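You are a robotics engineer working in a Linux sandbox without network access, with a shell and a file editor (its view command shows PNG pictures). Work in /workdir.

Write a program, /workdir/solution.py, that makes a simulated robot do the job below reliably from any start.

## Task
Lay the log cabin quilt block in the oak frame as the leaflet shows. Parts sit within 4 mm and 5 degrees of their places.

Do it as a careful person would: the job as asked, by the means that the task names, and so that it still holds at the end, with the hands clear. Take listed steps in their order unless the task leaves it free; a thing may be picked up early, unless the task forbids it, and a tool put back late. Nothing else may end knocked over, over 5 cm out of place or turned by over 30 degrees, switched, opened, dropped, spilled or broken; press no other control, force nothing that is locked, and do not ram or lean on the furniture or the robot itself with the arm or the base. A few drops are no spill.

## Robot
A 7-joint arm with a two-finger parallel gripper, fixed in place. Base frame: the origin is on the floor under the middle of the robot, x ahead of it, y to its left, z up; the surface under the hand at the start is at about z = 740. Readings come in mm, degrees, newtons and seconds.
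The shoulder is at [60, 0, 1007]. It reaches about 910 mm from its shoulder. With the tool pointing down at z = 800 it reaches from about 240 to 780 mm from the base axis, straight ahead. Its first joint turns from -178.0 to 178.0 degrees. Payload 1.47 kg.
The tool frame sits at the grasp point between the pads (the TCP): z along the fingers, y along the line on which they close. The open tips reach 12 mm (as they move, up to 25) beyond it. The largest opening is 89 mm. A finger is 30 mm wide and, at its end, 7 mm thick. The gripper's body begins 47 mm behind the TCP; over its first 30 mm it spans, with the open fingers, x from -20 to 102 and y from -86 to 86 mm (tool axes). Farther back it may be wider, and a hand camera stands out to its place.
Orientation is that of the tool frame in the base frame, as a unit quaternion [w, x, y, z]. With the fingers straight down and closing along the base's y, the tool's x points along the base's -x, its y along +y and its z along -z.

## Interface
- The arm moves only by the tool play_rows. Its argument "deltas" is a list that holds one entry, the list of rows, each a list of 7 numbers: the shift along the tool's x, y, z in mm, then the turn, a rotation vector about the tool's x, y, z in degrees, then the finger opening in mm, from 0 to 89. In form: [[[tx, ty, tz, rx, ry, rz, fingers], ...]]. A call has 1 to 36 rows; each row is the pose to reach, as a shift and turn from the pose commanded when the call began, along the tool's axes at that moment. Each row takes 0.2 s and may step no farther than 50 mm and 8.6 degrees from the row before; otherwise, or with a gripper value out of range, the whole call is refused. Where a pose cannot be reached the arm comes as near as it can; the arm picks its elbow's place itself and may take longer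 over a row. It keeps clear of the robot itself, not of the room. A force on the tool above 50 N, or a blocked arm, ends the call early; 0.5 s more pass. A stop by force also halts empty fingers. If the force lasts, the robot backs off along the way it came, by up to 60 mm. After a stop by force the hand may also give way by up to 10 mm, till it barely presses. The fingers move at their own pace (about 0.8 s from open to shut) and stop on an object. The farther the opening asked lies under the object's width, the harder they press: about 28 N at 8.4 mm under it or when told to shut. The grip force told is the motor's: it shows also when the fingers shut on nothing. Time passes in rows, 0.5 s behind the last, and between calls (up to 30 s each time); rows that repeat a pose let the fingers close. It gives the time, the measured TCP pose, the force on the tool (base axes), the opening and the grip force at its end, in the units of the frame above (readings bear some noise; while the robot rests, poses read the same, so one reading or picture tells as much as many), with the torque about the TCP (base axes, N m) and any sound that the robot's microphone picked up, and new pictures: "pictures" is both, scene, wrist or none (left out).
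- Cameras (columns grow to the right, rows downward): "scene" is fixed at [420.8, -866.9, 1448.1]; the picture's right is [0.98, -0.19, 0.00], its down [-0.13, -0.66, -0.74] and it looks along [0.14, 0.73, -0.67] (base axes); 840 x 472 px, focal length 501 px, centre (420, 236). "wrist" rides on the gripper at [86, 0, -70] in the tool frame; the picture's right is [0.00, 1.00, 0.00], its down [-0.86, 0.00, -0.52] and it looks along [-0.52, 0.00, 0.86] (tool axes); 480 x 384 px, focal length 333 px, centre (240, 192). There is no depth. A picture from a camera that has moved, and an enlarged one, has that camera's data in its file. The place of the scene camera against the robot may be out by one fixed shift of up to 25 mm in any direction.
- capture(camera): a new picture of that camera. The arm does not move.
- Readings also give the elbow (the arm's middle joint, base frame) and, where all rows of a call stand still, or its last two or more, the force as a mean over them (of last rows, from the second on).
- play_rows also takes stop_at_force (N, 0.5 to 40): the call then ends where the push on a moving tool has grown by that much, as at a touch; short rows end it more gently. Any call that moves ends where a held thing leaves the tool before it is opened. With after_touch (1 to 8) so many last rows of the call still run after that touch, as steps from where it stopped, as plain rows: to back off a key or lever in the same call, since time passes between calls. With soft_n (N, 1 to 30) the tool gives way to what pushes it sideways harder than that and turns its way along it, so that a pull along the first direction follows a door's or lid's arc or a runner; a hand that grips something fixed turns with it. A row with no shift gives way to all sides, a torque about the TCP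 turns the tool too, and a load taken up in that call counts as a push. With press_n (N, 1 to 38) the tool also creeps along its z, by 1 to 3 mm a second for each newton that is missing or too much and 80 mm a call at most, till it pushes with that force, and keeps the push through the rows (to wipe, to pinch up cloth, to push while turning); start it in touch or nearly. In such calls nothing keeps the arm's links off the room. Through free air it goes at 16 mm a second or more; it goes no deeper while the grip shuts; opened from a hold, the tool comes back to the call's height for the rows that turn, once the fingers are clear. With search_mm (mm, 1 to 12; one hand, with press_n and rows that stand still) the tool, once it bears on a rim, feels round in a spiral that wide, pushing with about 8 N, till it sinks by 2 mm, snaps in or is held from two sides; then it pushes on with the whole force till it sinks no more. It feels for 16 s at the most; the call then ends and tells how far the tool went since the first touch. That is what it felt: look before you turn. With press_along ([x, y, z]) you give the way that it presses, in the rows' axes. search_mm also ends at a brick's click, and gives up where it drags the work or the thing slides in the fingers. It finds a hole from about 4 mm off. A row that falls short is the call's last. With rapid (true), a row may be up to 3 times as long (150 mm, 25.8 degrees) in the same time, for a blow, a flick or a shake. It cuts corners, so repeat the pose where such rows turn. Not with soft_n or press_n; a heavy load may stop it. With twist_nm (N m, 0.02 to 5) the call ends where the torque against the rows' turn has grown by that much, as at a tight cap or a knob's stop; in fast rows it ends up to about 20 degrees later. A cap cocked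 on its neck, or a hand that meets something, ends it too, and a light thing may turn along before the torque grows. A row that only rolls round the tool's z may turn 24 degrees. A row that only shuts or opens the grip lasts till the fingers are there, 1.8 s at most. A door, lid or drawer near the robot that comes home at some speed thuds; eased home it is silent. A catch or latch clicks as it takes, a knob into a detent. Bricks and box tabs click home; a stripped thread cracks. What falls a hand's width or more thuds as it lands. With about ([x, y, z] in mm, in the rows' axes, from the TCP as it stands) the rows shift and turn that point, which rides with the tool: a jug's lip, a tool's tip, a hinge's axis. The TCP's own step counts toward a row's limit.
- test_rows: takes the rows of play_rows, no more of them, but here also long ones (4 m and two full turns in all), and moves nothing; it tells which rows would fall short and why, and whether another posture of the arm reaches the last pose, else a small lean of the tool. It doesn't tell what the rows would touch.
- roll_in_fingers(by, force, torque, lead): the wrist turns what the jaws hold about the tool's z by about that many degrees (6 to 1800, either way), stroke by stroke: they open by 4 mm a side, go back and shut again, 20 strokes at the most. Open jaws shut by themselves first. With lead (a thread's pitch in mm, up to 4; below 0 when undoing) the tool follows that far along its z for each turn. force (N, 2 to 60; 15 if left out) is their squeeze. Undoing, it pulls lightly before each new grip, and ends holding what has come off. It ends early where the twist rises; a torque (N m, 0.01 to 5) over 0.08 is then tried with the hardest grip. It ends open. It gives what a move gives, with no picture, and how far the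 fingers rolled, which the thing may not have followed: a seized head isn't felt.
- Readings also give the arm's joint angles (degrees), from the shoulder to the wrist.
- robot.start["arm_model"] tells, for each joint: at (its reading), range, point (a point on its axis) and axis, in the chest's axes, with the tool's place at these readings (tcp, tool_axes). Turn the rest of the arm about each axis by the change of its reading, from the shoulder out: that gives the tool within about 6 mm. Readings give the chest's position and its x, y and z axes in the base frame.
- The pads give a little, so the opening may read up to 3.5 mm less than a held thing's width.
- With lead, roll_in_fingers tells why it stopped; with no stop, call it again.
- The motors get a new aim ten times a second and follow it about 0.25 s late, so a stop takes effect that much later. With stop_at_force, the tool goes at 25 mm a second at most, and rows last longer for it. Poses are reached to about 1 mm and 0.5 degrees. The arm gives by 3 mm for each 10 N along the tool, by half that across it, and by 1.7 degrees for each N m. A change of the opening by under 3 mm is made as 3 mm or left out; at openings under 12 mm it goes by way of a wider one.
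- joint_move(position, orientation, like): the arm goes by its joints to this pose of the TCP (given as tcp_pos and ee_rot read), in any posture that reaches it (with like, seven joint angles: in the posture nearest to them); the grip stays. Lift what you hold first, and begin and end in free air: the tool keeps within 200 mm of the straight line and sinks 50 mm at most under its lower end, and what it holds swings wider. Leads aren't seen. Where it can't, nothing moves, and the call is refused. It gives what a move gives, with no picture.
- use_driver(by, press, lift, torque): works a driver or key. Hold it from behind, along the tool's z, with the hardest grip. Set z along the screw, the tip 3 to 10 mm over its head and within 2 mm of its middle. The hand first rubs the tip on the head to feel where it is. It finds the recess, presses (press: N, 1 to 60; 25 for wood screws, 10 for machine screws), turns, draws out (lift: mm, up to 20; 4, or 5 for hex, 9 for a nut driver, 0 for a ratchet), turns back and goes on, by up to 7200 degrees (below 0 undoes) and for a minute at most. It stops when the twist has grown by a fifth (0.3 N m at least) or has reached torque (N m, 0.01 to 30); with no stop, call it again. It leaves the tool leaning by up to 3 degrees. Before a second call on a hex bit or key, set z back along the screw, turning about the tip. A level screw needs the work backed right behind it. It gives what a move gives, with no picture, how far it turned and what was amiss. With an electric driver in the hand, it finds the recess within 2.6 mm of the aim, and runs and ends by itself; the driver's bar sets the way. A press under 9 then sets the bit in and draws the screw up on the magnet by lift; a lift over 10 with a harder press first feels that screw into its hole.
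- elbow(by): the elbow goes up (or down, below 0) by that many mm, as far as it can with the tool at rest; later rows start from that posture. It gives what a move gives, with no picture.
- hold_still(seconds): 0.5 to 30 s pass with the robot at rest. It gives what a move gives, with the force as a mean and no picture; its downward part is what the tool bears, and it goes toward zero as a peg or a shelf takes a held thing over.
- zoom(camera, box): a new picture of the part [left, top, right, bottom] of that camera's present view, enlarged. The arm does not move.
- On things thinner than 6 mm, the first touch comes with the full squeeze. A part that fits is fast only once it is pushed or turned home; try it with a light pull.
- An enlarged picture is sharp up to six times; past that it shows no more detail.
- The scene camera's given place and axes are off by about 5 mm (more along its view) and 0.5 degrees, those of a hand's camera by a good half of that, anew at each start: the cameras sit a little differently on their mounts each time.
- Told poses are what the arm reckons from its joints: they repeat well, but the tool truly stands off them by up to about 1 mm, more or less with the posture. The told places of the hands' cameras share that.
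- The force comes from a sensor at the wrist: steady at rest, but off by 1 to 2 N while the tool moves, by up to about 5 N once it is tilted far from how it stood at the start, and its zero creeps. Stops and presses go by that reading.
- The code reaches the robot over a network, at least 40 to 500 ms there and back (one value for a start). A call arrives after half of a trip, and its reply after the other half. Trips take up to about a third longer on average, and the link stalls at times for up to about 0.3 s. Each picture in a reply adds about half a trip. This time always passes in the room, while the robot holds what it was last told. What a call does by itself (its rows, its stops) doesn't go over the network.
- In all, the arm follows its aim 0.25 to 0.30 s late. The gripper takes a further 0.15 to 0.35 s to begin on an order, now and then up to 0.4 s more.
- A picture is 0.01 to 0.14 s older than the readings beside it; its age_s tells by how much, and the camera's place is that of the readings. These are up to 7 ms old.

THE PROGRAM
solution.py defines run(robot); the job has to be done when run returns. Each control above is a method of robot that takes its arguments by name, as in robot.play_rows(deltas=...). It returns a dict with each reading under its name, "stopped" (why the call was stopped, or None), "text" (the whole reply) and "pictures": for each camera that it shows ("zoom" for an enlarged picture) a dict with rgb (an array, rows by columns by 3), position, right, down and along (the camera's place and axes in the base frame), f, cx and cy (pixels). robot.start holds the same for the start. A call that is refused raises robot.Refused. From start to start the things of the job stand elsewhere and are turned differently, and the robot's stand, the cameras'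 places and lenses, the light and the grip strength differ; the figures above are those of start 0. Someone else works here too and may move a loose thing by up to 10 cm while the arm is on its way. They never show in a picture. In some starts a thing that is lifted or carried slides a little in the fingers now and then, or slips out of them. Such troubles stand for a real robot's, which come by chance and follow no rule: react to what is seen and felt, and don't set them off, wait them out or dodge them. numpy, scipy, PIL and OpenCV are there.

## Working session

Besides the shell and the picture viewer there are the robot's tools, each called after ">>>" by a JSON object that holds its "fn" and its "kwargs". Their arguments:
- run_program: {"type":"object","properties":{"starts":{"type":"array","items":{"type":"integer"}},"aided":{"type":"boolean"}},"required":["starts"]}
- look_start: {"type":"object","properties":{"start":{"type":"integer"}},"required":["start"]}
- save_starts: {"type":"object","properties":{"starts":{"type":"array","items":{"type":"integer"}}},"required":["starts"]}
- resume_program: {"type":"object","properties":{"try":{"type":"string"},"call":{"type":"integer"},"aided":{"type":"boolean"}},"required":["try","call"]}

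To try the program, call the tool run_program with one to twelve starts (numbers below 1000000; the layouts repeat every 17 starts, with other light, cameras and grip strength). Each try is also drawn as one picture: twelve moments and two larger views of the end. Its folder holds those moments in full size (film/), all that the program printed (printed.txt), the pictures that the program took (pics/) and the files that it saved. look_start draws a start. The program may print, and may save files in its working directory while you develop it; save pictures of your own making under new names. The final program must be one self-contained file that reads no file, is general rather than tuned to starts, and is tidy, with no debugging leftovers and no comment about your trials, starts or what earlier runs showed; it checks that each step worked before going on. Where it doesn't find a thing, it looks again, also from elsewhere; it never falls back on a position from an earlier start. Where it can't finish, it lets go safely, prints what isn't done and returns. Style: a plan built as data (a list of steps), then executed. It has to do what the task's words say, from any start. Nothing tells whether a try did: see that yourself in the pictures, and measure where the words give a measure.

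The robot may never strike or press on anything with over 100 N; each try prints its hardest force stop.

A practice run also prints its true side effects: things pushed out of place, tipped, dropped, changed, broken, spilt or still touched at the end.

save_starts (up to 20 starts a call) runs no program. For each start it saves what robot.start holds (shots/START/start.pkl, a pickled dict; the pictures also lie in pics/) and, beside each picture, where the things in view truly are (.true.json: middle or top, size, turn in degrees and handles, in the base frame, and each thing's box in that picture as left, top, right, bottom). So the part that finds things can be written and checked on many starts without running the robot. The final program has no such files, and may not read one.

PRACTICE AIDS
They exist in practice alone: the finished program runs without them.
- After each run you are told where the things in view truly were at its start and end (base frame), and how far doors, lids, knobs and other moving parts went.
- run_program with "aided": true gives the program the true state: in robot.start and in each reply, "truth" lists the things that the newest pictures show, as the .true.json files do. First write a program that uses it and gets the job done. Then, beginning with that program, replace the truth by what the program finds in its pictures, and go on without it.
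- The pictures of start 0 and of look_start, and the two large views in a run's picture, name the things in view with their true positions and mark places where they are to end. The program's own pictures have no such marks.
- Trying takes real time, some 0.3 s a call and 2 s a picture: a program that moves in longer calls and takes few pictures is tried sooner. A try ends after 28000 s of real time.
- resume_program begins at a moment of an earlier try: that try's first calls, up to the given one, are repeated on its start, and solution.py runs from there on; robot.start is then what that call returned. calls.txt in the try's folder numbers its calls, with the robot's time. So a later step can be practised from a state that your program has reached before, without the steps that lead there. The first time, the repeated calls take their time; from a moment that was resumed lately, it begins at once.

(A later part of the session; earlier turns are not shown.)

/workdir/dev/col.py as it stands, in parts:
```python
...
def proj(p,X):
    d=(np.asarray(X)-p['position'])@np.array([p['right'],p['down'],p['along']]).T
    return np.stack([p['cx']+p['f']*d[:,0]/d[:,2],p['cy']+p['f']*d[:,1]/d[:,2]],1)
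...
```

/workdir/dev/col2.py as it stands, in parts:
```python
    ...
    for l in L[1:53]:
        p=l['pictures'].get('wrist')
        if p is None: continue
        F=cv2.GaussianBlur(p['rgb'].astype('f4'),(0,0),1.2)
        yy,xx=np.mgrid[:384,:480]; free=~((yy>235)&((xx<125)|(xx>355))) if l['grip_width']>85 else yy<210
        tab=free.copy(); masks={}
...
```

View /tmp/a.png

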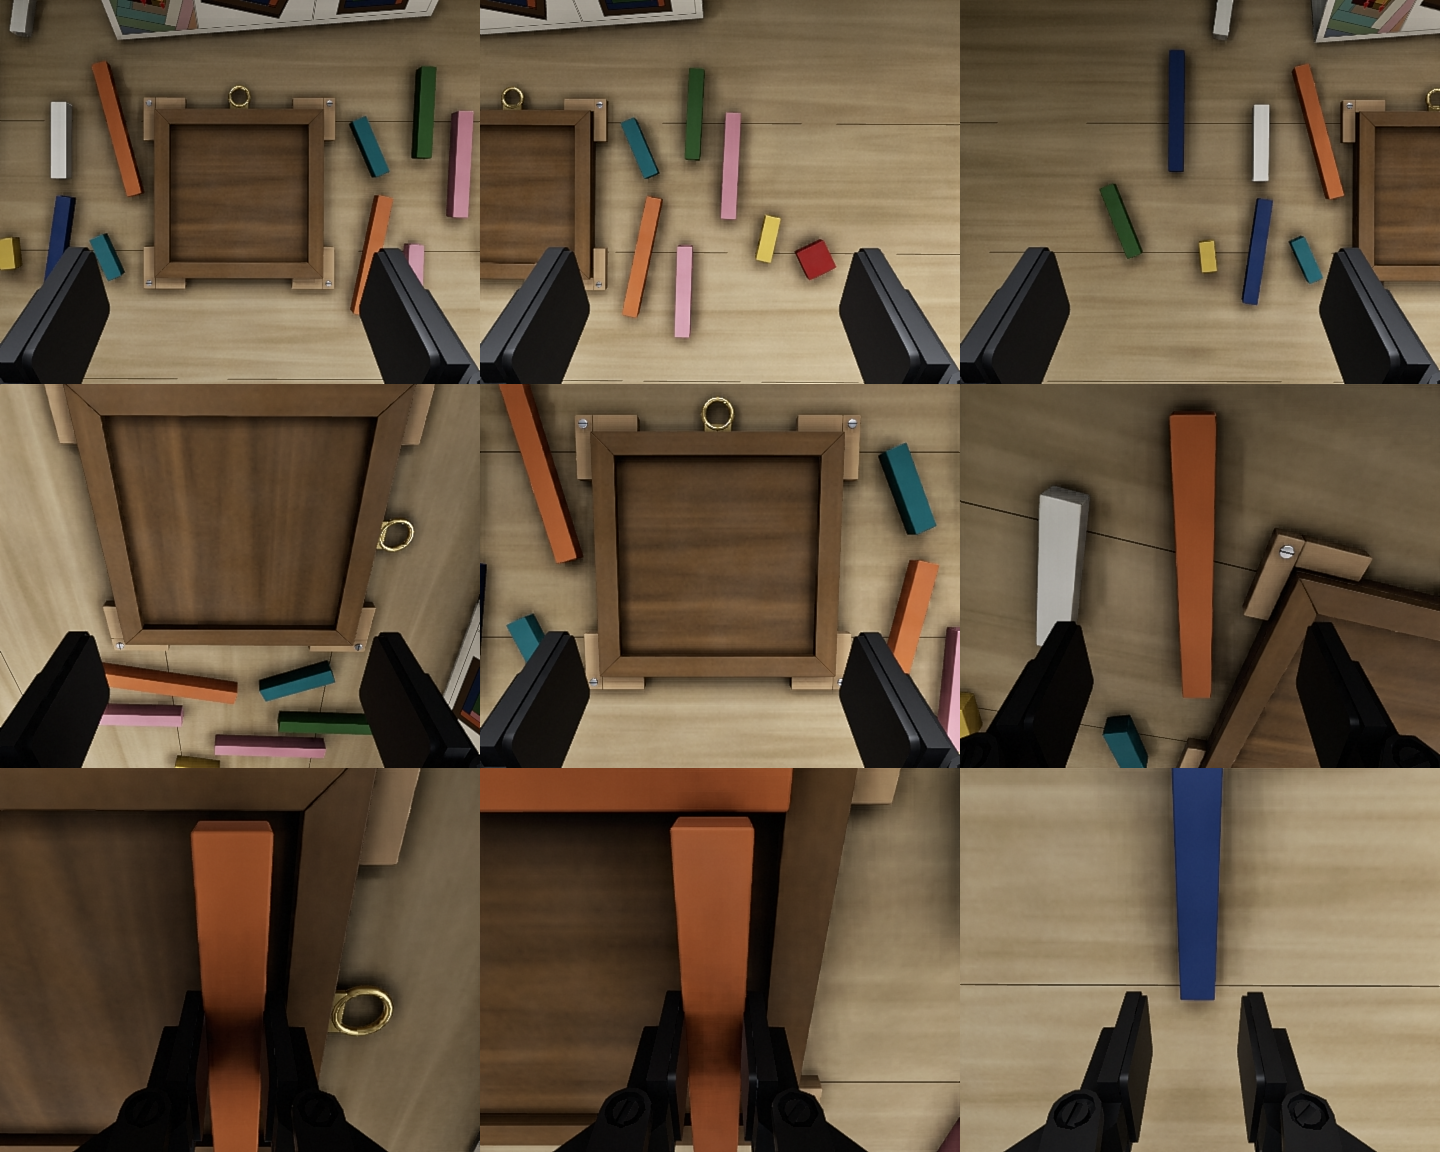

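View /workdir/start0/pics/000_scene.png

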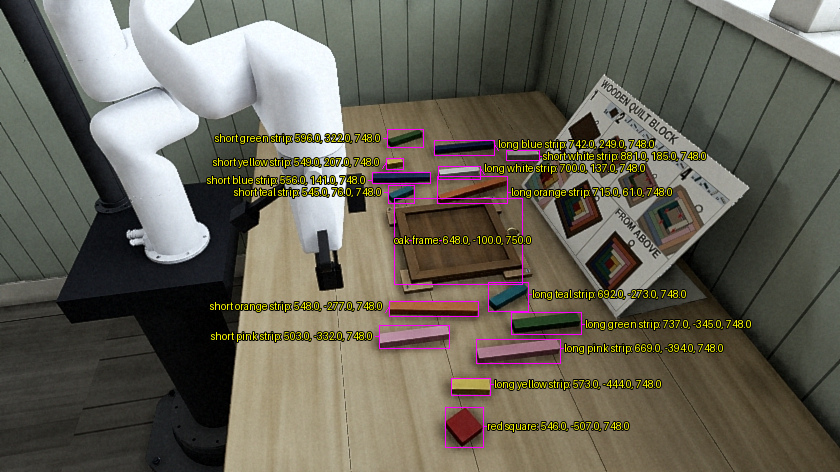

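```bash
mkdir -p /workdir/src && cd /workdir && cat > src/a_head.py <<'E'
"""Lays the log cabin quilt block in the oak frame, from the outside in.

Lengths are in mm, angles in degrees, forces in newtons.  Places in the frame
are given in the frame's axes: x towards its brass ring, y to the left of that.
"""
import itertools
import math
from collections import namedtuple

import cv2
import numpy as np
from scipy.ndimage import map_coordinates
from scipy.optimize import least_squares
from scipy.spatial.transform import Rotation

# ---------------------------------------------------------------- the block

# side: the direction, in the frame, of the wall that the part lies against.
Part = namedtuple("Part", "name colour length width x y side")
TOP, RIGHT, BOTTOM, LEFT = 0, -90, 180, 90
PARTS = [
    Part("long orange strip", "orange", 180, 20, 80, 0, TOP),
    Part("short orange strip", "orange", 160, 20, -10, -80, RIGHT),
    Part("long blue strip", "blue", 160, 20, -80, 10, BOTTOM),
    Part("short blue strip", "blue", 140, 20, 0, 80, LEFT),
    Part("long pink strip", "pink", 140, 20, 60, 0, TOP),
    Part("short pink strip", "pink", 120, 20, -10, -60, RIGHT),
    Part("long green strip", "green", 120, 20, -60, 10, BOTTOM),
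    Part("short green strip", "green", 100, 20, 0, 60, LEFT),
    Part("long white strip", "white", 100, 20, 40, 0, TOP),
    Part("short white strip", "white", 80, 20, -10, -40, RIGHT),
    Part("long teal strip", "teal", 80, 20, -40, 10, BOTTOM),
    Part("short teal strip", "teal", 60, 20, 0, 40, LEFT),
    Part("long yellow strip", "yellow", 60, 20, 20, 0, TOP),
    Part("short yellow strip", "yellow", 40, 20, -10, -20, RIGHT),
    Part("red square", "red", 40, 40, -10, 10, RIGHT),
]
THICK = 16.0            # height of every part
ROUND = 1.0             # radius of a part's edges
FRAME_OUTER = 110.0     # half widths of the frame's rim
FRAME_INNER = 90.5
FLOOR = 12.0            # heights of the frame's floor and rim over the table
RIM = 20.0
RING_AT = 128.0         # from the frame's middle to the middle of its ring
NOMINAL_TABLE = 740.0

# Log colour ratios (red/green, blue/green) relative to those of the table top.
COLOURS = {
    "table": (0.0, 0.0), "oak": (0.14, -0.06), "red": (1.05, 0.28),
    "yellow": (0.02, -0.56), "teal": (-0.97, 0.39), "white": (-0.15, 0.25),
    "green": (-0.63, -0.27), "pink": (0.26, 0.42), "blue": (-0.47, 0.87),
    "orange": (0.53, -0.25),
}

# ---------------------------------------------------------------- geometry

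UP = np.array([0.0, 0.0, 1.0])
FLIP = np.diag([1.0, -1.0, -1.0])
CORNERS = np.array(list(itertools.product((-1, 1), repeat=3)), float)


def unit(yaw):
    return np.array([math.cos(math.radians(yaw)), math.sin(math.radians(yaw)), 0.0])


def heading(vector):
    return math.degrees(math.atan2(vector[1], vector[0]))


def wrap(angle, period=360.0):
    return (angle + period / 2) % period - period / 2


def turn(rotvec):
    return Rotation.from_rotvec(rotvec, degrees=True).as_matrix()


def at_height(point, z):
    return np.array([point[0], point[1], z])


def tool_axes(yaw, tilt=0.0, roll=0.0):
    """Fingers down, the camera towards yaw; tilt swings the fingers that way."""
    return turn([0, 0, yaw]) @ FLIP @ turn([0, tilt, 0]) @ turn([roll, 0, 0])


def tool_angles(axes):
    yaw, pitch, roll = Rotation.from_matrix(axes @ FLIP).as_euler("ZYX", degrees=True)
    return np.array([yaw, -pitch, roll])


def tip_reach(opening):
    """How far the finger tips stand out beyond the TCP."""
    return float(np.interp(opening, [0, 20, 30, 40, 60, 89], [24.4, 25, 24.9, 24.3, 21.1, 12.3]))


class Box:
    """A cuboid; the columns of axes are its length, width and up directions."""

    def __init__(self, size, centre, axes):
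        self.size = np.array(size, float)
        self.centre = np.array(centre, float)
        self.axes = np.array(axes, float)

    @classmethod
    def flat(cls, size, centre, yaw):
        return cls(size, centre, turn([0, 0, yaw]))

    @property
    def yaw(self):
        return heading(self.axes[:, 0])

    @property
    def lean(self):
        return math.degrees(math.acos(min(1.0, abs(self.axes[2, 2]))))

    def point(self, local):
        return self.centre + np.asarray(local, float) @ self.axes.T

    def local(self, points):
        return (points - self.centre) @ self.axes

    def corners(self):
        return self.point(CORNERS * self.size / 2)

    def moved(self, change):
        """Shifted by change[:3] and turned by change[3:], in its own axes."""
        return Box(self.size, self.point(change[:3]), self.axes @ turn(change[3:]))

    def seen_from(self, origin, axes):
        return Box(self.size, (self.centre - origin) @ axes, axes.T @ self.axes)

    def carried_to(self, origin, axes):
        return Box(self.size, origin + axes @ self.centre, axes @ self.axes)

    def distance(self, points):
        """Distance of points from the surface, negative inside."""
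        excess = np.abs(self.local(points)) - self.size / 2
        return np.linalg.norm(np.maximum(excess, 0), axis=-1) + np.minimum(excess.max(-1), 0)


def part_size(part):
    return np.array([part.length, part.width, THICK], float)


def grid(*ranges):
    return np.array(list(itertools.product(*ranges)), float)


E
cat > src/b_vision.py <<'E'
# ---------------------------------------------------------------- seeing

class View:
    """A wrist picture with its camera, the fingers masked out."""

    def __init__(self, reply, mount):
        picture = reply["pictures"]["wrist"]
        self.told_position = np.array(picture["position"], float)
        self.told_axes = np.array([picture[k] for k in ("right", "down", "along")], float).T
        self.focal = picture["f"]
        self.middle = np.array([picture["cx"], picture["cy"]]) - 0.5
        self.remount(mount)
        rgb = np.asarray(picture["rgb"], np.float32)
        self.image = cv2.GaussianBlur(rgb, (0, 0), 0.8)
        soft = cv2.GaussianBlur(rgb, (0, 0), 1.2)
        level = np.log(soft + 12) - 0.25 * np.log(1 - soft / 288) + 0.17 * soft / 255
        self.chroma = level[..., [0, 2]] - level[..., [1]]
        self.grey = soft.mean(2)
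        self.clear = self.without_fingers(reply)
        self.labels = None

    def remount(self, mount):
        """Applies the camera's mounting error: a shift and a turn in its own axes."""
        self.position = self.told_position + self.told_axes @ mount[:3]
        self.axes = self.told_axes @ turn(mount[3:])

    def project(self, points):
        local = (points - self.position) @ self.axes
        return self.middle + self.focal * local[..., :2] / np.maximum(local[..., 2:], 1.0)

    def rays(self, pixels):
        flat = (np.asarray(pixels, float) - self.middle) / self.focal
        return np.concatenate([flat, np.ones_like(flat[..., :1])], -1) @ self.axes.T

    def on_plane(self, pixels, z):
        rays = self.rays(pixels)
        return self.position + rays * (z - self.position[2]) / np.minimum(rays[..., 2:], -0.05)

    def outline(self, points):
        mask = np.zeros(self.grey.shape, np.uint8)
        hull = cv2.convexHull(np.round(self.project(points)).astype(np.int32))
        return cv2.fillConvexPoly(mask, hull, 1) > 0

    def without_fingers(self, reply):
        tcp, axes = tool_pose(reply)
        half, tip = reply["grip_width"] / 2, tip_reach(reply["grip_width"])
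        clear = np.ones(self.grey.shape, bool)
        for side in (-1, 1):
            finger = grid((-18, 18), side * (half + np.array([-2, 16])), (tip - 45, tip + 2))
            knuckle = grid((-22, 22), side * (half + np.array([-2, 36])), (-65, tip - 32))
            for points in (finger, knuckle):
                clear &= ~self.outline(tcp + points @ axes.T)
        clear[:3], clear[-3:], clear[:, :3], clear[:, -3:] = False, False, False, False
        return clear

    def classify(self, table_chroma):
        centres = np.array(list(COLOURS.values()), np.float32) + table_chroma
        self.labels = ((self.chroma[:, :, None] - centres) ** 2).sum(-1).argmin(-1)

    def mask(self, colour):
        mask = self.labels == list(COLOURS).index(colour)
        if colour == "white":
            around = cv2.GaussianBlur(cv2.resize(self.grey, (60, 48), interpolation=cv2.INTER_AREA), (0, 0), 5)
            mask &= self.grey > np.maximum(45, 0.8 * cv2.resize(around, self.grey.shape[::-1]))
        return mask

    def profiles(self, pixels, normals, reach):
        """Colour gradient across an edge, at offsets along its normals."""
        offsets = np.arange(-reach, reach + 0.01, 0.25)
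        places = pixels[:, None] + offsets[:, None] * normals[:, None]
        tangents = normals[:, None, ::-1] * [1, -1]
        step = sum(sample(self.image, places + along * tangents + 0.75 * normals[:, None])
                   - sample(self.image, places + along * tangents - 0.75 * normals[:, None])
                   for along in (-1.5, 0, 1.5))
        return offsets, places, np.linalg.norm(step, axis=-1) / 4.5


def tool_pose(reply):
    w, x, y, z = reply["ee_rot"]
    return np.array(reply["tcp_pos"], float), Rotation.from_quat([x, y, z, w]).as_matrix()


def sample(image, pixels):
    if image.ndim == 3:
        return np.stack([sample(image[..., c], pixels) for c in range(image.shape[2])], -1)
    return map_coordinates(image, [pixels[..., 1], pixels[..., 0]], order=1, output=np.float32)


def strongest(offsets, gradient, weight):
    """Per profile: the offset of the best weighted peak of the gradient, and its weighted height."""
    peaks = np.zeros_like(gradient)
    inner = gradient[:, 1:-1]
    peaks[:, 1:-1] = inner * ((inner >= gradient[:, :-2]) & (inner > gradient[:, 2:]))
    peaks *= weight
    return offsets[peaks.argmax(1)], peaks.max(1)


def edge_normals(view, points, outward):
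    """Picture normals of a straight edge that point the way of the 3-D direction outward."""
    pixels = view.project(points)
    tangent = pixels[-1] - pixels[0]
    normal = np.array([tangent[1], -tangent[0]]) / max(np.linalg.norm(tangent), 1e-6)
    if (view.project(points[0] + outward) - pixels[0]) @ normal < 0:
        normal = -normal
    return pixels, np.tile(normal, (len(points), 1))


Edge = namedtuple("Edge", "view local normals targets strength on_top")


def box_edges(view, box, member, reach):
    """Finds the visible edges of the box in the view, within reach pixels of where it has them."""
    half = box.size / 2
    eye = box.local(view.position)
    scale = view.focal / np.linalg.norm(eye)
    top = int(np.abs(box.axes[2]).argmax())
    top_face = (top, np.sign(box.axes[2, top]))
    edges = []
    for along, signs in itertools.product(range(3), itertools.product((-1, 1), repeat=2)):
        faces = list(zip([k for k in range(3) if k != along], signs))
        # The width in the picture of each of the two faces at this edge; below 0 it is hidden.
        widths = [(s * eye[k] - half[k]) / np.linalg.norm(eye) * box.size[3 - along - k] * scale
                  for k, s in faces]
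        on_top = top_face in faces
        if max(widths) < 4 or (along == top and max(widths) < 12):
            continue
        crease = min(widths) > 4
        count = int(np.clip(box.size[along] / 4, 7, 24))
        local = np.zeros((count, 3))
        local[:, along] = np.linspace(3 - half[along], half[along] - 3, count)
        outward = np.zeros(3)
        for k, s in faces:
            local[:, k] = s * (half[k] - ROUND)
            outward[k] = s * math.sqrt(0.5)
        across = np.cross(np.eye(3)[along], local[0] - eye)
        across /= np.linalg.norm(across)
        k, s = faces[int(np.argmin(widths))]
        across *= np.sign(across[k] * s)
        local += ROUND * (outward if crease else across)
        pixels, normals = edge_normals(view, box.point(local), box.axes @ across)
        keep = sample(view.clear.astype(np.float32), pixels) > 0.99
        if keep.sum() < 3:
            continue
        local, pixels, normals = local[keep], pixels[keep], normals[keep]
        offsets, places, gradient = view.profiles(pixels, normals, reach)
        inside = sample(member, places - 2.5 * normals[:, None])
        outside = sample(member, places + 2.5 * normals[:, None])
        weight = np.maximum(inside, outside) if crease else inside * (1 - 0.7 * outside)
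        spread = min(reach, min(widths) / 2) if crease else reach
        shift, strength = strongest(offsets, gradient, weight * np.exp(-(offsets / spread) ** 2))
        edges.append(Edge(view, local, normals, (pixels * normals).sum(1) + shift, strength, on_top))
    return edges


def edge_errors(box, edge):
    return (edge.view.project(box.point(edge.local)) * edge.normals).sum(1) - edge.targets


def fit_box(views, box, colour, freedom, reaches=(8, 5, 3)):
    """Fits the box to its edges in the views.

    freedom: how far it is expected to be off, along and about its own axes.
    Gives the box and a score from 0 to 1 for how well the views bear it out.
    """
    members = [cv2.GaussianBlur(v.mask(colour).astype(np.float32), (0, 0), 1.0) for v in views]
    start, freedom, change = box, np.array(freedom, float), np.zeros(6)
    for reach in reaches:
        edges = [e for v, m in zip(views, members) for e in box_edges(v, box, m, reach)]
        if not edges:
            return box, 0.0
        trust = np.concatenate([np.clip(e.strength / 4, 0, 1) * (1 if e.on_top else 0.7) for e in edges])

        def errors(x):
            candidate = start.moved(x * freedom)
            return np.concatenate([edge_errors(candidate, e) for e in edges])

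        for _ in range(4):
            now = errors(change)
            jacobian = np.stack([(errors(change + 0.01 * d) - now) / 0.01 for d in np.eye(6)], 1)
            weighted = jacobian.T * trust / (1 + (4 * now / reach) ** 2)
            change = change - np.linalg.solve(weighted @ jacobian + np.eye(6), weighted @ now + change)
        box = start.moved(change * freedom)
    return box, min(agreement(v, box, m, [e for e in edges if e.view is v]) for v, m in zip(views, members))


def agreement(view, box, member, edges):
    """From 0 to 1: the top face has the part's colour, and edges lie where the box has them."""
    top = int(np.abs(box.axes[2]).argmax())
    spots = grid(*[[np.sign(box.axes[2, k])] if k == top else np.linspace(-1, 1, 9) for k in range(3)])
    pixels = view.project(box.point(spots * (box.size / 2 - 2.5 * (np.arange(3) != top))))
    pixels = pixels[sample(view.clear.astype(np.float32), pixels) > 0.99]
    if len(pixels) < 12 or not edges:
        return 0.0
    slack = max(1.2, 0.8 * view.focal / np.linalg.norm(box.centre - view.position))
    found = [np.mean((np.abs(edge_errors(box, e)) < slack) & (e.strength > 1)) for e in edges if e.on_top]
    return float(sample(member, pixels).mean() * np.mean(found or [0]))


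Blob = namedtuple("Blob", "view outline whole")


def find_blobs(view, colour, least_area, hidden=()):
    """Patches of a colour of at least that many mm2, outside the hidden boxes."""
    mask = view.mask(colour) & view.clear
    for box in hidden:
        mask &= ~view.outline(box.corners())
    mask = cv2.morphologyEx(mask.astype(np.uint8), cv2.MORPH_OPEN, np.ones((3, 3), np.uint8))
    rim = cv2.dilate((~view.clear).astype(np.uint8), np.ones((5, 5), np.uint8))
    blobs = []
    for contour in cv2.findContours(mask, cv2.RETR_EXTERNAL, cv2.CHAIN_APPROX_NONE)[0]:
        outline = contour[:, 0]
        ground = view.on_plane(outline, NOMINAL_TABLE + THICK)[:, :2].astype(np.float32)
        if cv2.contourArea(ground) >= least_area:
            blobs.append(Blob(view, outline, not rim[outline[:, 1], outline[:, 0]].any()))
    return blobs


def footprint(blob, top):
    """The flat box round a blob whose top face is at that height."""
    ground = blob.view.on_plane(blob.outline, top)[:, :2].astype(np.float32)
    centre, (length, width), yaw = cv2.minAreaRect(ground)
    if width > length:
        length, width, yaw = width, length, yaw + 90
    return Box.flat([length, width, THICK], [*centre, top - THICK / 2], wrap(yaw, 180))


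def flat_part(blob, part, support):
    """The part fitted to the blob as lying flat at the height support, and its score."""
    rough, size = footprint(blob, support + THICK), part_size(part)
    spare = (rough.size - size)[:2]
    if not blob.whole or spare.min() < -8 or spare.max() > 16:
        return rough, 0.0
    # Side faces show on the camera's side only, so the far borders are the top face's.
    eye = rough.local(blob.view.position)[:2]
    shift = -np.sign(eye) * (np.abs(eye) > size[:2] / 2) * np.maximum(spare, 0) / 2
    guess = Box(size, rough.point([*shift, 0]), rough.axes)
    box, score = fit_box([blob.view], guess, part.colour, (5, 5, 0, 0, 0, 8), (5, 3, 2))
    return box, score


def find_frame(views):
    """The middle and the turn of the square that is darkest against its surroundings."""
    cell, best = 2.0, (-np.inf, None, None)
    spots = np.stack(np.meshgrid(*[np.arange(-66, 67) * cell] * 2, indexing="ij"), -1)
    for view in views:
        ground = np.stack(np.meshgrid(*[np.arange(-200, 201) * cell] * 2, [0.0], indexing="ij"), -1)[:, :, 0]
        ground = ground + view.on_plane(view.middle, NOMINAL_TABLE + RIM)
        pixels = view.project(ground)
        known = sample(view.clear.astype(np.float32), pixels) > 0.99
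        level = np.log(sample(view.grey, pixels) + 12)
        level = np.where(known, level, np.median(level[known]))
        for yaw in range(-45, 45, 3):
            local = spots @ turn([0, 0, yaw])[:2, :2]
            contrasts = []
            for axis, sign in itertools.product((0, 1), (-1, 1)):
                out, near = sign * local[..., axis], np.abs(local[..., 1 - axis]) < 70
                table = near & (out > FRAME_OUTER + 4) & (out < FRAME_OUTER + 16)
                rim = near & (out > FRAME_INNER + 4) & (out < FRAME_OUTER - 2)
                kernel = (table / table.sum() - rim / rim.sum()).astype(np.float32)
                contrasts.append(cv2.filter2D(level, -1, kernel))
            score = np.min(contrasts, 0) + np.mean(contrasts, 0)
            if score.max() > best[0]:
                best = (score.max(), ground[np.unravel_index(score.argmax(), score.shape)], yaw)
    return best


def fit_frame(views, middle, yaw, mount, fit_mount, reaches):
    """Fits the rim's top edges, and the camera's mounting error along with them if asked.

    Gives the middle of the rim's top, its turn, the mounting error and the share of edge points found.
    """
    start = np.array([*middle, yaw, FRAME_OUTER, FRAME_INNER, *mount])
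    freedom = np.array([20, 20, 0, 5, 0.3, 0.3] + [4, 4, 4, 0.5, 0.5, 0.5] if fit_mount
                       else [20, 20, 0, 5, 0.3, 0.3] + [0] * 6, float)

    def lines(x):
        for view in views:
            view.remount(x[6:])
        along = np.linspace(-62, 62, 21)[:, None]
        return [(x[:3] + half * unit(x[3] + side) + along * unit(x[3] + side + 90), unit(x[3] + side))
                for half in x[4:6] for side in (TOP, RIGHT, BOTTOM, LEFT)]

    change = np.zeros(12)
    for reach in reaches:
        found = []
        for view, (k, (points, outward)) in itertools.product(views, enumerate(lines(start + change * freedom))):
            pixels, normals = edge_normals(view, points, outward)
            offsets, _, gradient = view.profiles(pixels, normals, reach)
            shift, strength = strongest(offsets, gradient, np.exp(-(offsets / reach) ** 2))
            keep = (sample(view.clear.astype(np.float32), pixels) > 0.99) & (strength > 0)
            found.append((view, k, keep, normals[0], pixels @ normals[0] + shift))

        def errors(x):
            model = lines(start + x * freedom)
            return np.concatenate([(view.project(model[k][0]) @ normal - target)[keep]
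                                   for view, k, keep, normal, target in found] + [0.3 * x])

        result = least_squares(errors, change, loss="cauchy", f_scale=max(0.4, reach / 8))
        change = result.x
    x = start + change * freedom
    lines(x)
    return x[:3], x[3], x[6:], float(np.mean(np.abs(result.fun[:-12]) < 1.0))


def ring_side(view, middle, yaw):
    """Which way the frame's top lies: the side with a small round rim standing out from it."""
    spokes = np.array([unit(a) for a in range(0, 360, 15)])
    radii = np.arange(6.0, 19.0)[:, None, None]
    scores = {}
    for side in (TOP, RIGHT, BOTTOM, LEFT):
        centres = [middle + (RING_AT + d) * unit(yaw + side) - h * UP for d in (-3, 0, 3) for h in (6, 14)]
        levels = [np.log(sample(view.image, view.project(c + radii * spokes)) + 12) for c in centres]
        scores[side] = max(np.percentile(np.abs(np.diff(v, axis=0)).sum((0, 2)), 20) for v in levels)
    ranked = sorted(scores, key=scores.get)
    return wrap(yaw + ranked[-1]), scores[ranked[-1]] / scores[ranked[-2]]


E
cat > dev/tv.py <<'E'
import sys,pickle,glob,time
exec(open('src/a_head.py').read()+open('src/b_vision.py').read())
from PIL import Image
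PAL=np.array([(170,150,110),(80,50,20),(255,0,0),(255,255,0),(0,200,200),(255,255,255),(0,160,0),(255,120,200),(0,0,255),(255,128,0)],'u1')
def lab(v):
    im=PAL[v.labels].copy(); im[(v.labels==5)&~v.mask('white')]=(60,60,60); im[~v.clear]//=2; return im
if __name__=='__main__':
  ims=[]
  for fn in sorted(glob.glob('runs/006_start*/log.pkl')):
    L=pickle.load(open(fn,'rb')); t0=time.time()
    V=[View(l,np.zeros(6)) for l in L[1:10]]
    ref=np.median(np.concatenate([v.chroma[v.clear] for v in V[:3]]),0)
    for v in V: v.classify(ref)
    s,c,yaw=find_frame(V[:3]); t1=time.time()
    c1,yaw1,m,q1=fit_frame(V[:1],c,yaw,np.zeros(6),False,(6,3))
    c2,yaw2,m,q=fit_frame([V[0]]+V[3:7],c1,yaw1,np.zeros(6),True,(12,7,4,2.5,2))
    for v in V: v.remount(m)
    print(fn[5:16],round(s,2),c.round(),yaw,'|',c1.round(1),round(q1,2),'|',c2.round(1),round(yaw2,2),m.round(2),round(q,2),np.round(ring_side(V[0],c2,yaw2),1),round(t1-t0,1),round(time.time()-t1,1))
    ims.append(lab(V[0]))
  Image.fromarray(np.vstack([np.hstack(ims[k:k+4]) for k in (0,4,8)])).save('/tmp/a.png')
E
python3 dev/tv.py
```

```text
006_start1/ 0.8 [616. -84. 760.] 0 | [616.9 -83.7 760. ] 0.77 | [616.4 -85.5 760. ] -0.07 [ 0.14  0.81  4.76 -0.03  0.14 -0.09] 0.79 [-0.1  1.9] 2.6 0.9
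006_start10 0.76 [613. -90. 760.] 0 | [614.9 -88.1 760. ] 0.86 | [616.4 -85.8 760. ] -0.43 [ 0.91 -3.14  5.79 -0.42 -0.54  0.33] 0.78 [-0.4  2.6] 2.6 0.9
006_start13 0.79 [610. -88. 760.] 0 | [611.8 -86.8 760. ] 0.88 | [612.6 -89.7 760. ] 0.79 [ 2.61 -0.28 -1.54  0.13  0.06 -0.76] 0.79 [0.8 2.3] 2.4 0.7
006_start15 0.79 [613. -90. 760.] 0 | [615.  -87.9 760. ] 0.83 | [616.9 -86.6 760. ] 0.29 [-3.19 -1.79 -4.13  0.06  0.2  -0.51] 0.83 [0.3 2.8] 2.2 0.6
006_start16 0.58 [ 614. -107.  760.] 0 | [ 614.5 -109.6  760. ] 0.86 | [ 612.9 -109.   760. ] 0.22 [-1.08  1.78 -2.75  0.    0.06 -0.35] 0.84 [0.2 1.4] 2.3 0.7
006_start2/ 0.7 [ 810. -307.  760.] -12 | [ 811.1 -308.2  760. ] 0.54 | [ 831.2 -316.   760. ] -15.44 [-10.92  11.82 -20.85   1.38   1.26  -1.83] 0.69 [164.6   1.4] 2.3 0.8
006_start3/ 0.87 [616. -84. 760.] 0 | [618.  -81.8 760. ] 0.88 | [617.1 -85.7 760. ] 0.45 [ 1.34  2.47 -1.35  0.17  0.31 -0.1 ] 0.84 [0.4 2.6] 2.3 0.8
006_start4/ 0.79 [611. -88. 760.] 0 | [611.5 -86.7 760. ] 0.99 | [615.3 -86.6 760. ] 0.2 [-0.34 -0.44 -0.18  0.4  -0.06 -0.27] 0.8 [0.2 2.2] 2.6 0.8
006_start6/ 0.68 [ 618. -110.  760.] 0 | [ 620.  -112.7  760. ] 0.91 | [ 620.3 -110.4  760. ] -0.5 [-2.2  -2.73 -1.4  -0.28  0.05  0.5 ] 0.82 [-0.5  1.8] 2.6 0.9
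006_start7/ 0.78 [615. -88. 760.] 0 | [615.5 -86.6 760. ] 0.84 | [617.6 -86.4 760. ] -0.06 [-0.57  0.24 -7.54  0.32  0.13  0.25] 0.81 [-0.1  1.8] 2.6 0.7
006_start8/ 0.75 [ 617. -116.  760.] 0 | [ 617.8 -118.   760. ] 0.88 | [ 618.  -113.7  760. ] 0.0 [ 1.01  1.68  3.02  0.05 -0.6  -0.39] 0.83 [0.  1.9] 2.5 1.0
006_start9/ 0.79 [ 642. -121.  760.] 0 | [ 640.8 -120.7  760. ] 0.83 | [ 639.7 -117.   760. ] 1.26 [-6.49  0.11  2.15 -0.11  1.17 -0.6 ] 0.77 [1.3 1.4] 2.5 0.8
```

View /tmp/a.png

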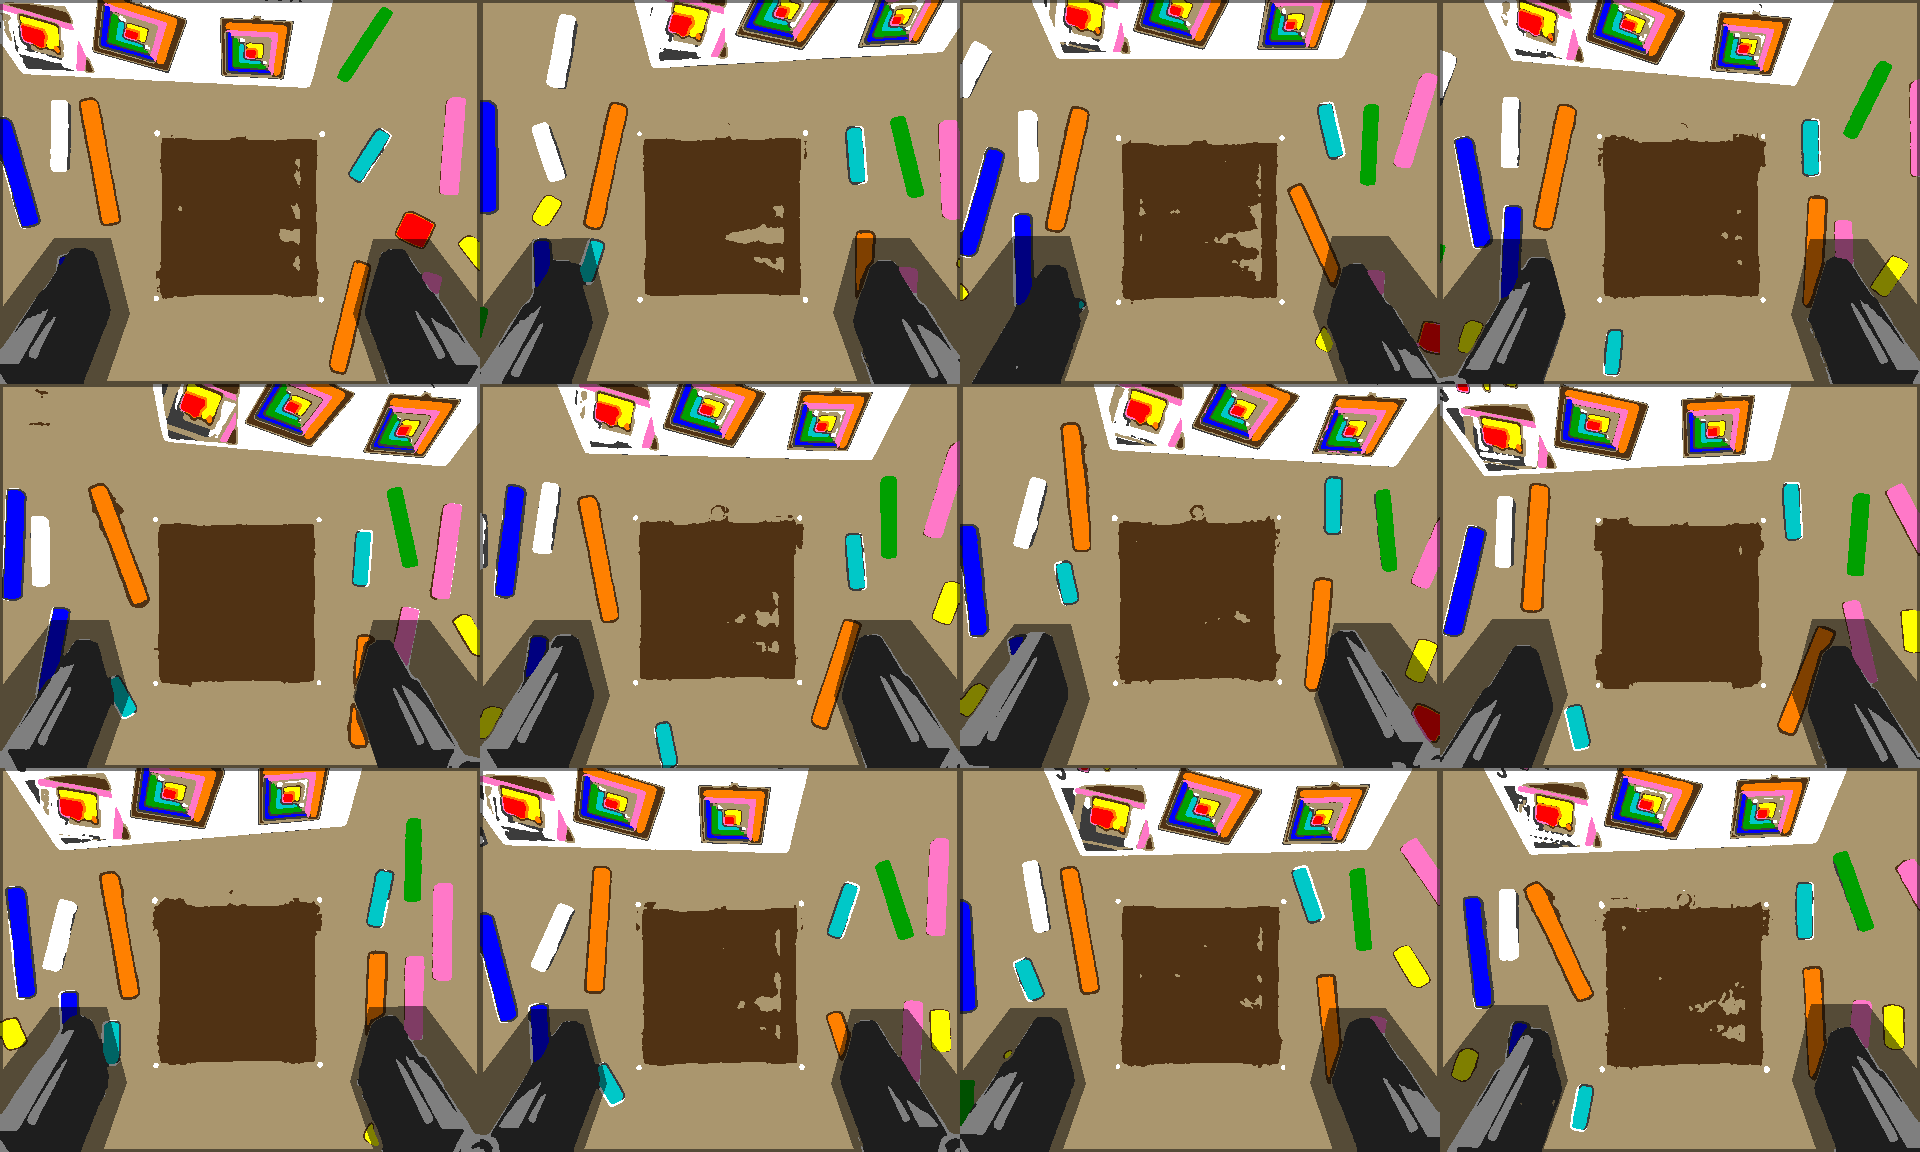

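```bash
cd /workdir && python3 - <<'E'
s=open('src/b_vision.py').read()
a=s.index('def find_frame'); b=s.index('def fit_frame')
s=s[:a]+'''def find_frame(view):
    """The middle and the turn of the square that stands out most as dark oak."""
    cell = 3.0
    ground = grid(*[np.arange(-130, 131) * cell] * 2, [0.0]).reshape(261, 261, 3)
    ground += view.on_plane(view.middle, NOMINAL_TABLE + RIM)
    darkness = np.clip(np.log(np.median(view.grey) / (view.grey + 1)), -0.2, 0.5)
    likeness = sample((view.mask("oak") + darkness) * view.clear, view.project(ground))
    spots = grid(*[np.arange(-66, 67) * cell] * 2).reshape(133, 133, 2)
    best = (-np.inf, None, None)
    for yaw in range(-44, 46, 2):
        out = np.abs(spots @ turn([0, 0, yaw])[:2, :2]).max(-1)
        inside, around = out < FRAME_OUTER, (out > FRAME_OUTER) & (out < FRAME_OUTER + 25)
        score = cv2.filter2D(likeness, -1, (inside / inside.sum() - around / around.sum()).astype(np.float32))
        if score.max() > best[0]:
            best = (score.max(), ground[np.unravel_index(score.argmax(), score.shape)], yaw)
    return best


'''+s[b:]
s=s.replace('''def find_frame(view):''','''def find_leaflet(views, frame_middle, table):
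    """A block that stands for the leaflet and what lies behind it, or None if it isn't seen."""
    blobs = [b for view in views for b in find_blobs(view, "white", 5000)]
    grounds = [b.view.on_plane(b.outline, table)[:, :2].astype(np.float32) for b in blobs]
    grounds = [g for g in grounds if np.linalg.norm(g - frame_middle[:2], axis=1).min() < 450]
    if not grounds:
        return None
    hull = cv2.convexHull(max(grounds, key=cv2.contourArea))
    hull = np.pad(cv2.approxPolyDP(hull, 4, True)[:, 0], ((0, 0), (0, 1)))
    sides = list(zip(hull, np.roll(hull, 1, 0)))
    # Its foot is the border that looks widest from the frame.
    a, b = max(sides, key=lambda s: abs(wrap(heading(s[0] - frame_middle) - heading(s[1] - frame_middle)))
               / np.linalg.norm(((s[0] + s[1]) / 2 - frame_middle)[:2]))
    foot = at_height((a + b) / 2, table)
    yaw = heading(b - a) + 90
    if unit(yaw) @ (foot - frame_middle) < 0:
        yaw += 180
    axes = turn([0, 0, yaw]) @ turn([0, LEAFLET_LEAN, 0])
    return Box([300, np.linalg.norm(b - a) + 10, 330], foot + axes @ [148, 0, 160], axes)


def find_frame(view):''')
s=s.replace("for side in (-1, 1):\n            finger = grid((-18, 18), side * (half + np.array([-2, 16])), (tip - 45, tip + 2))\n            knuckle = grid((-22, 22), side * (half + np.array([-2, 36])), (-65, tip - 32))",
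"for side in (-1, 1):\n            finger = grid((-17, 17), side * (half + np.array([-2, 15])), (tip - 45, tip + 2))\n            knuckle = grid((-19, 19), side * (half + np.array([-2, 30])), (-65, tip - 38))")
open('src/b_vision.py','w').write(s)
s=open('src/a_head.py').read()
s=s.replace("NOMINAL_TABLE =","LEAFLET_LEAN = 27.0     # it leans back by at least this\nNOMINAL_TABLE =")
open('src/a_head.py','w').write(s)
E
cat > dev/tv.py <<'E'
import sys,pickle,glob,time
exec(open('src/a_head.py').read()+open('src/b_vision.py').read())
from PIL import Image
PAL=np.array([(170,150,110),(80,50,20),(255,0,0),(255,255,0),(0,200,200),(255,255,255),(0,160,0),(255,120,200),(0,0,255),(255,128,0)],'u1')
def lab(v):
    im=PAL[v.labels].copy(); im[(v.labels==5)&~v.mask('white')]=(60,60,60); im[~v.clear]//=2; return im
if __name__=='__main__':
  for fn in sorted(glob.glob('runs/006_start*/log.pkl')):
    L=pickle.load(open(fn,'rb')); t0=time.time()
    T={t['name']:t for l in L for t in l['truth']}
    V=[View(l,np.zeros(6)) for l in L[1:10]]
    ref=np.median(np.concatenate([v.chroma[v.clear] for v in V[:3]]),0)
    for v in V: v.classify(ref)
    s,c,yaw=find_frame(V[0]); t1=time.time()
    c1,yaw1,m,q1=fit_frame(V[:1],c,yaw,np.zeros(6),False,(6,3))
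    c2,yaw2,m,q=fit_frame([V[0]]+V[3:7],c1,yaw1,np.zeros(6),True,(12,7,4,2.5,2))
    for v in V: v.remount(m)
    print(fn[5:16],round(s,2),c.round(),yaw,'|',c1.round(1),round(q1,2),'|',c2.round(1),round(yaw2,2),m.round(2),round(q,2),np.round(ring_side(V[0],c2,yaw2),1),round(t1-t0,1),round(time.time()-t1,1))
    lf=find_leaflet(V[:3],c2,740); t=T['leaflet']
    print('   leaflet',lf.point([-148,0,-160]).round(),round(lf.yaw),lf.size.round(),t['centre'],t['size'],t['yaw'])
    out=[]
    for p in PARTS:
        c=[flat_part(b,p,740) for v in V[:3] for b in find_blobs(v,p.colour,300)]
        c.sort(key=lambda x:-x[1]); t=T[p.name]
        bad=[round(s,2) for b,s in c if np.linalg.norm(b.centre-t['centre'])>10 and s>0.2]
        b,s=c[0]; out.append('%.2f/%.0f/%.0f%s'%(s,np.linalg.norm(b.centre-t['centre']),abs(wrap(b.yaw-t['yaw'],90)),bad or ''))
    print('   ',*out)
E
python3 dev/tv.py
```

```text
006_start1/ 1.23 [630. -95. 760.] 2 | [630.5 -97.4 760. ] 0.99 | [630. -99. 760.] -0.12 [-0.06  1.94  1.8   0.14  0.19 -0.06] 0.96 [-0.1  8.9] 0.5 0.5Traceback (most recent call last):
  File "/workdir/dev/tv.py", line 19, in <module>
    lf=find_leaflet(V[:3],c2,740); t=T['leaflet']
                                     ~^^^^^^^^^^^
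KeyError: 'leaflet'
```

```bash
cd /workdir && python3 - <<'E'
import json,glob,pickle
T={}
for s in range(17):
    d={}
    for f in glob.glob(f'shots/{s}/pics/*.true.json'):
        j=json.load(open(f)); 
        for t in (j if isinstance(j,list) else j.get('things',j.get('truth'))): d[t['name']]=t
    T[s]=d; print(s,len(d),d.get('leaflet'))
pickle.dump(T,open('dev/truth0.pkl','wb'))
E
sed -i "s/t=T\['leaflet'\]/t=T.get('leaflet',dict(centre=0,size=0,yaw=0))/" dev/tv.py; python3 dev/tv.py
```

```text
0 16 None
1 16 None
2 15 None
3 15 None
4 15 None
5 16 None
6 16 None
7 15 None
8 15 None
9 15 None
10 15 None
11 16 None
12 16 None
13 15 None
14 16 None
15 16 None
16 15 None
006_start1/ 1.23 [630. -95. 760.] 2 | [630.5 -97.4 760. ] 0.99 | [630. -99. 760.] -0.12 [-0.06  1.94  1.8   0.14  0.19 -0.06] 0.96 [-0.1  8.9] 0.4 0.5
   leaflet [830.  11. 740.] -3 [300. 428. 330.] 0 0 0
    0.94/1/1 0.95/3/0 0.87/1/0 0.91/1/0 0.99/1/0 0.98/2/0 0.95/2/0 0.72/2/0 1.00/1/0 0.99/0/0 0.92/2/0 0.92/1/1 0.98/2/0 0.99/1/1 0.91/1/0
006_start10 1.21 [ 629. -101.  760.] 2 | [ 629. -102.  760.] 0.97 | [629.3 -98.7 760. ] -0.42 [-0.19 -2.13  4.66 -0.26 -0.36  0.45] 0.92 [-0.4  6.8] 0.4 0.5
   leaflet [ 856. -205.  740.] 2 [300. 422. 330.] 0 0 0
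    0.93/1/0 0.92/3/0 0.86/3/1 0.87/3/0[0.48] 0.99/2/0 0.99/3/0 0.92/2/1 0.92/4/0 1.00/1/1 1.00/2/0 0.87/3/1 0.90/4/0[0.7] 0.97/2/1 0.99/1/1 0.86/3/1
006_start13 1.23 [ 624. -100.  760.] 0 | [ 625.3 -100.5  760. ] 0.94 | [629.8 -99.3 760. ] 0.13 [-0.33 -3.9  -2.01  0.07 -0.12 -0.08] 0.91 [0.1 7.7] 0.3 0.5
   leaflet [869. -96. 740.] 0 [300. 425. 330.] 0 0 0
    0.92/2/0 0.92/1/0 0.83/2/0 0.84/2/0[0.47] 0.99/2/0 0.99/1/0 0.89/3/0 0.67/2/0[0.66] 1.00/2/1 1.00/2/0 0.86/3/0 0.87/2/0 0.98/1/1 0.99/1/1 0.88/1/0
006_start15 1.23 [ 628. -100.  760.] 0 | [ 629.  -101.7  760. ] 0.88 | [ 630.7 -100.2  760. ] -0.08 [-3.11 -2.02 -3.88  0.02  0.17 -0.15] 0.96 [-0.1  8.8] 0.4 0.5
   leaflet [847. -57. 740.] -5 [300. 426. 330.] 0 0 0
    0.95/1/0 0.89/2/0 0.90/0/0 0.89/1/1 0.99/2/0 0.99/2/0 0.87/0/0 0.80/2/0 1.00/1/0 1.00/1/0 0.90/1/0 0.90/1/0 0.96/2/0 0.96/1/0 0.79/2/1
006_start16 1.23 [627. -93. 760.] -2 | [629.  -95.4 760. ] 0.97 | [629.9 -99.1 760. ] 0.15 [ 2.39 -2.27 -2.47 -0.07  0.09 -0.29] 0.96 [0.2 6.8] 0.4 0.5
   leaflet [ 849. -206.  740.] -5 [300. 414. 330.] 0 0 0
    0.92/1/1 0.89/2/0[0.53] 0.82/3/0 0.86/3/0[0.47] 0.96/1/0 0.97/1/1 0.91/1/1 0.48/2/0 0.99/2/1 0.99/3/0[0.26] 0.88/1/0 0.89/2/0[0.69, 0.48] 0.95/1/0 0.97/2/0 0.53/3/1
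006_start2/ 1.18 [633. -98. 760.] 0 | [630.9 -98.  760. ] 0.98 | [629.8 -99.5 760. ] 0.03 [ 0.63  0.65 -1.06 -0.05  0.08 -0.14] 0.97 [0. 8.] 0.4 0.5
   leaflet [ 843. -115.  740.] -1 [300. 435. 330.] 0 0 0
    0.96/1/0 0.94/1/0 0.90/1/0 0.91/2/1 0.99/1/0 0.99/1/0 0.94/2/0 0.73/1/1 1.00/2/0 1.00/1/0 0.91/1/1 0.00/4/0 0.98/1/0 0.98/0/0 0.93/2/0
006_start3/ 1.16 [632. -97. 760.] 2 | [632. -96. 760.] 0.94 | [630.9 -99.4 760. ] 0.12 [ 1.73  2.27 -0.12  0.13  0.2   0.17] 0.96 [0.1 7.7] 0.4 0.5
   leaflet [ 841. -180.  740.] -4 [300. 422. 330.] 0 0 0
    0.96/2/0 0.93/2/0 0.89/1/1 0.91/3/0 0.99/2/0 0.99/1/1 0.93/2/0 0.83/3/1 1.00/1/0 1.00/1/0 0.94/2/0 0.90/1/0 0.99/1/0 0.99/2/1 0.63/4/1
006_start4/ 1.18 [ 623. -100.  760.] 2 | [ 625.8 -100.9  760. ] 0.93 | [ 628.8 -100.   760. ] -0.02 [-0.1  -2.02  1.08  0.09 -0.11 -0.07] 0.96 [-0.   9.2] 0.4 0.5
   leaflet [826. -11. 740.] 3 [300. 413. 330.] 0 0 0
    0.96/1/0 0.89/2/0 0.89/2/0 0.64/1/0 0.98/1/0 0.98/2/0 0.93/2/0 0.81/1/1 1.00/2/0 0.99/2/0 0.91/2/0 0.92/2/1 0.96/2/0[0.21] 0.99/2/0 0.92/2/0
006_start6/ 1.15 [635. -99. 760.] -2 | [634.6 -98.2 760. ] 0.94 | [ 630.3 -100.6  760. ] -0.09 [ 2.87  0.81  0.43 -0.39 -0.04  0.06] 0.96 [-0.1  8.2] 0.4 0.5
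   leaflet [844. -47. 740.] 4 [300. 428. 330.] 0 0 0
    0.94/1/0 0.89/1/0 0.88/2/0 0.87/1/0 0.99/0/0 0.99/1/0 0.96/2/0 0.59/2/2 1.00/1/0 1.00/1/0 0.93/1/0 0.88/1/0 0.96/0/0 0.99/1/1 0.92/2/0
006_start7/ 1.3 [ 628. -100.  760.] 0 | [ 629.5 -100.4  760. ] 0.95 | [ 631.1 -100.   760. ] -0.16 [ 0.96 -0.8  -5.23  0.14 -0.15  0.24] 0.95 [-0.2  8.9] 0.4 0.5
   leaflet [836.   5. 740.] -2 [300. 420. 330.] 0 0 0
    0.95/1/0 0.92/2/0 0.88/1/0 0.91/2/1 0.99/1/0 0.99/2/1 0.93/1/0 0.52/1/2 1.00/2/0 1.00/1/0 0.91/1/0 0.90/1/1 0.97/1/0[0.21] 0.00/603/2 0.91/1/0
006_start8/ 1.25 [ 631. -102.  760.] 2 | [ 632.3 -103.1  760. ] 0.96 | [ 631.2 -100.5  760. ] 0.16 [-0.38  1.86  2.19  0.07 -0.29 -0.43] 0.97 [0.2 9. ] 0.4 0.5
   leaflet [ 825. -133.  740.] 2 [300. 431. 330.] 0 0 0
    0.94/1/1 0.91/1/0 0.86/1/0 0.90/3/0[0.48] 0.99/1/0 0.98/2/0 0.92/2/0 0.00/644/8 0.99/1/0 0.99/1/0 0.90/1/0 0.91/0/0 0.97/2/0[0.3] 0.99/1/0[0.27] 0.73/4/0
006_start9/ 1.17 [ 630. -107.  760.] 2 | [ 627.  -106.9  760. ] 1.0 | [ 629.7 -100.5  760. ] -0.09 [-1.84 -2.51  0.84  0.01 -0.5   0.3 ] 0.98 [-0.1  4.4] 0.4 0.5
   leaflet [833. -83. 740.] 2 [300. 427. 330.] 0 0 0
    0.95/1/0 0.90/1/0 0.89/1/0 0.81/1/0[0.48] 0.99/2/0 0.99/1/0 0.94/1/1 0.84/1/1 1.00/1/0 0.93/1/0 0.92/2/0 0.91/1/0[0.72, 0.7] 0.98/1/0 0.98/0/0 0.91/1/1
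```

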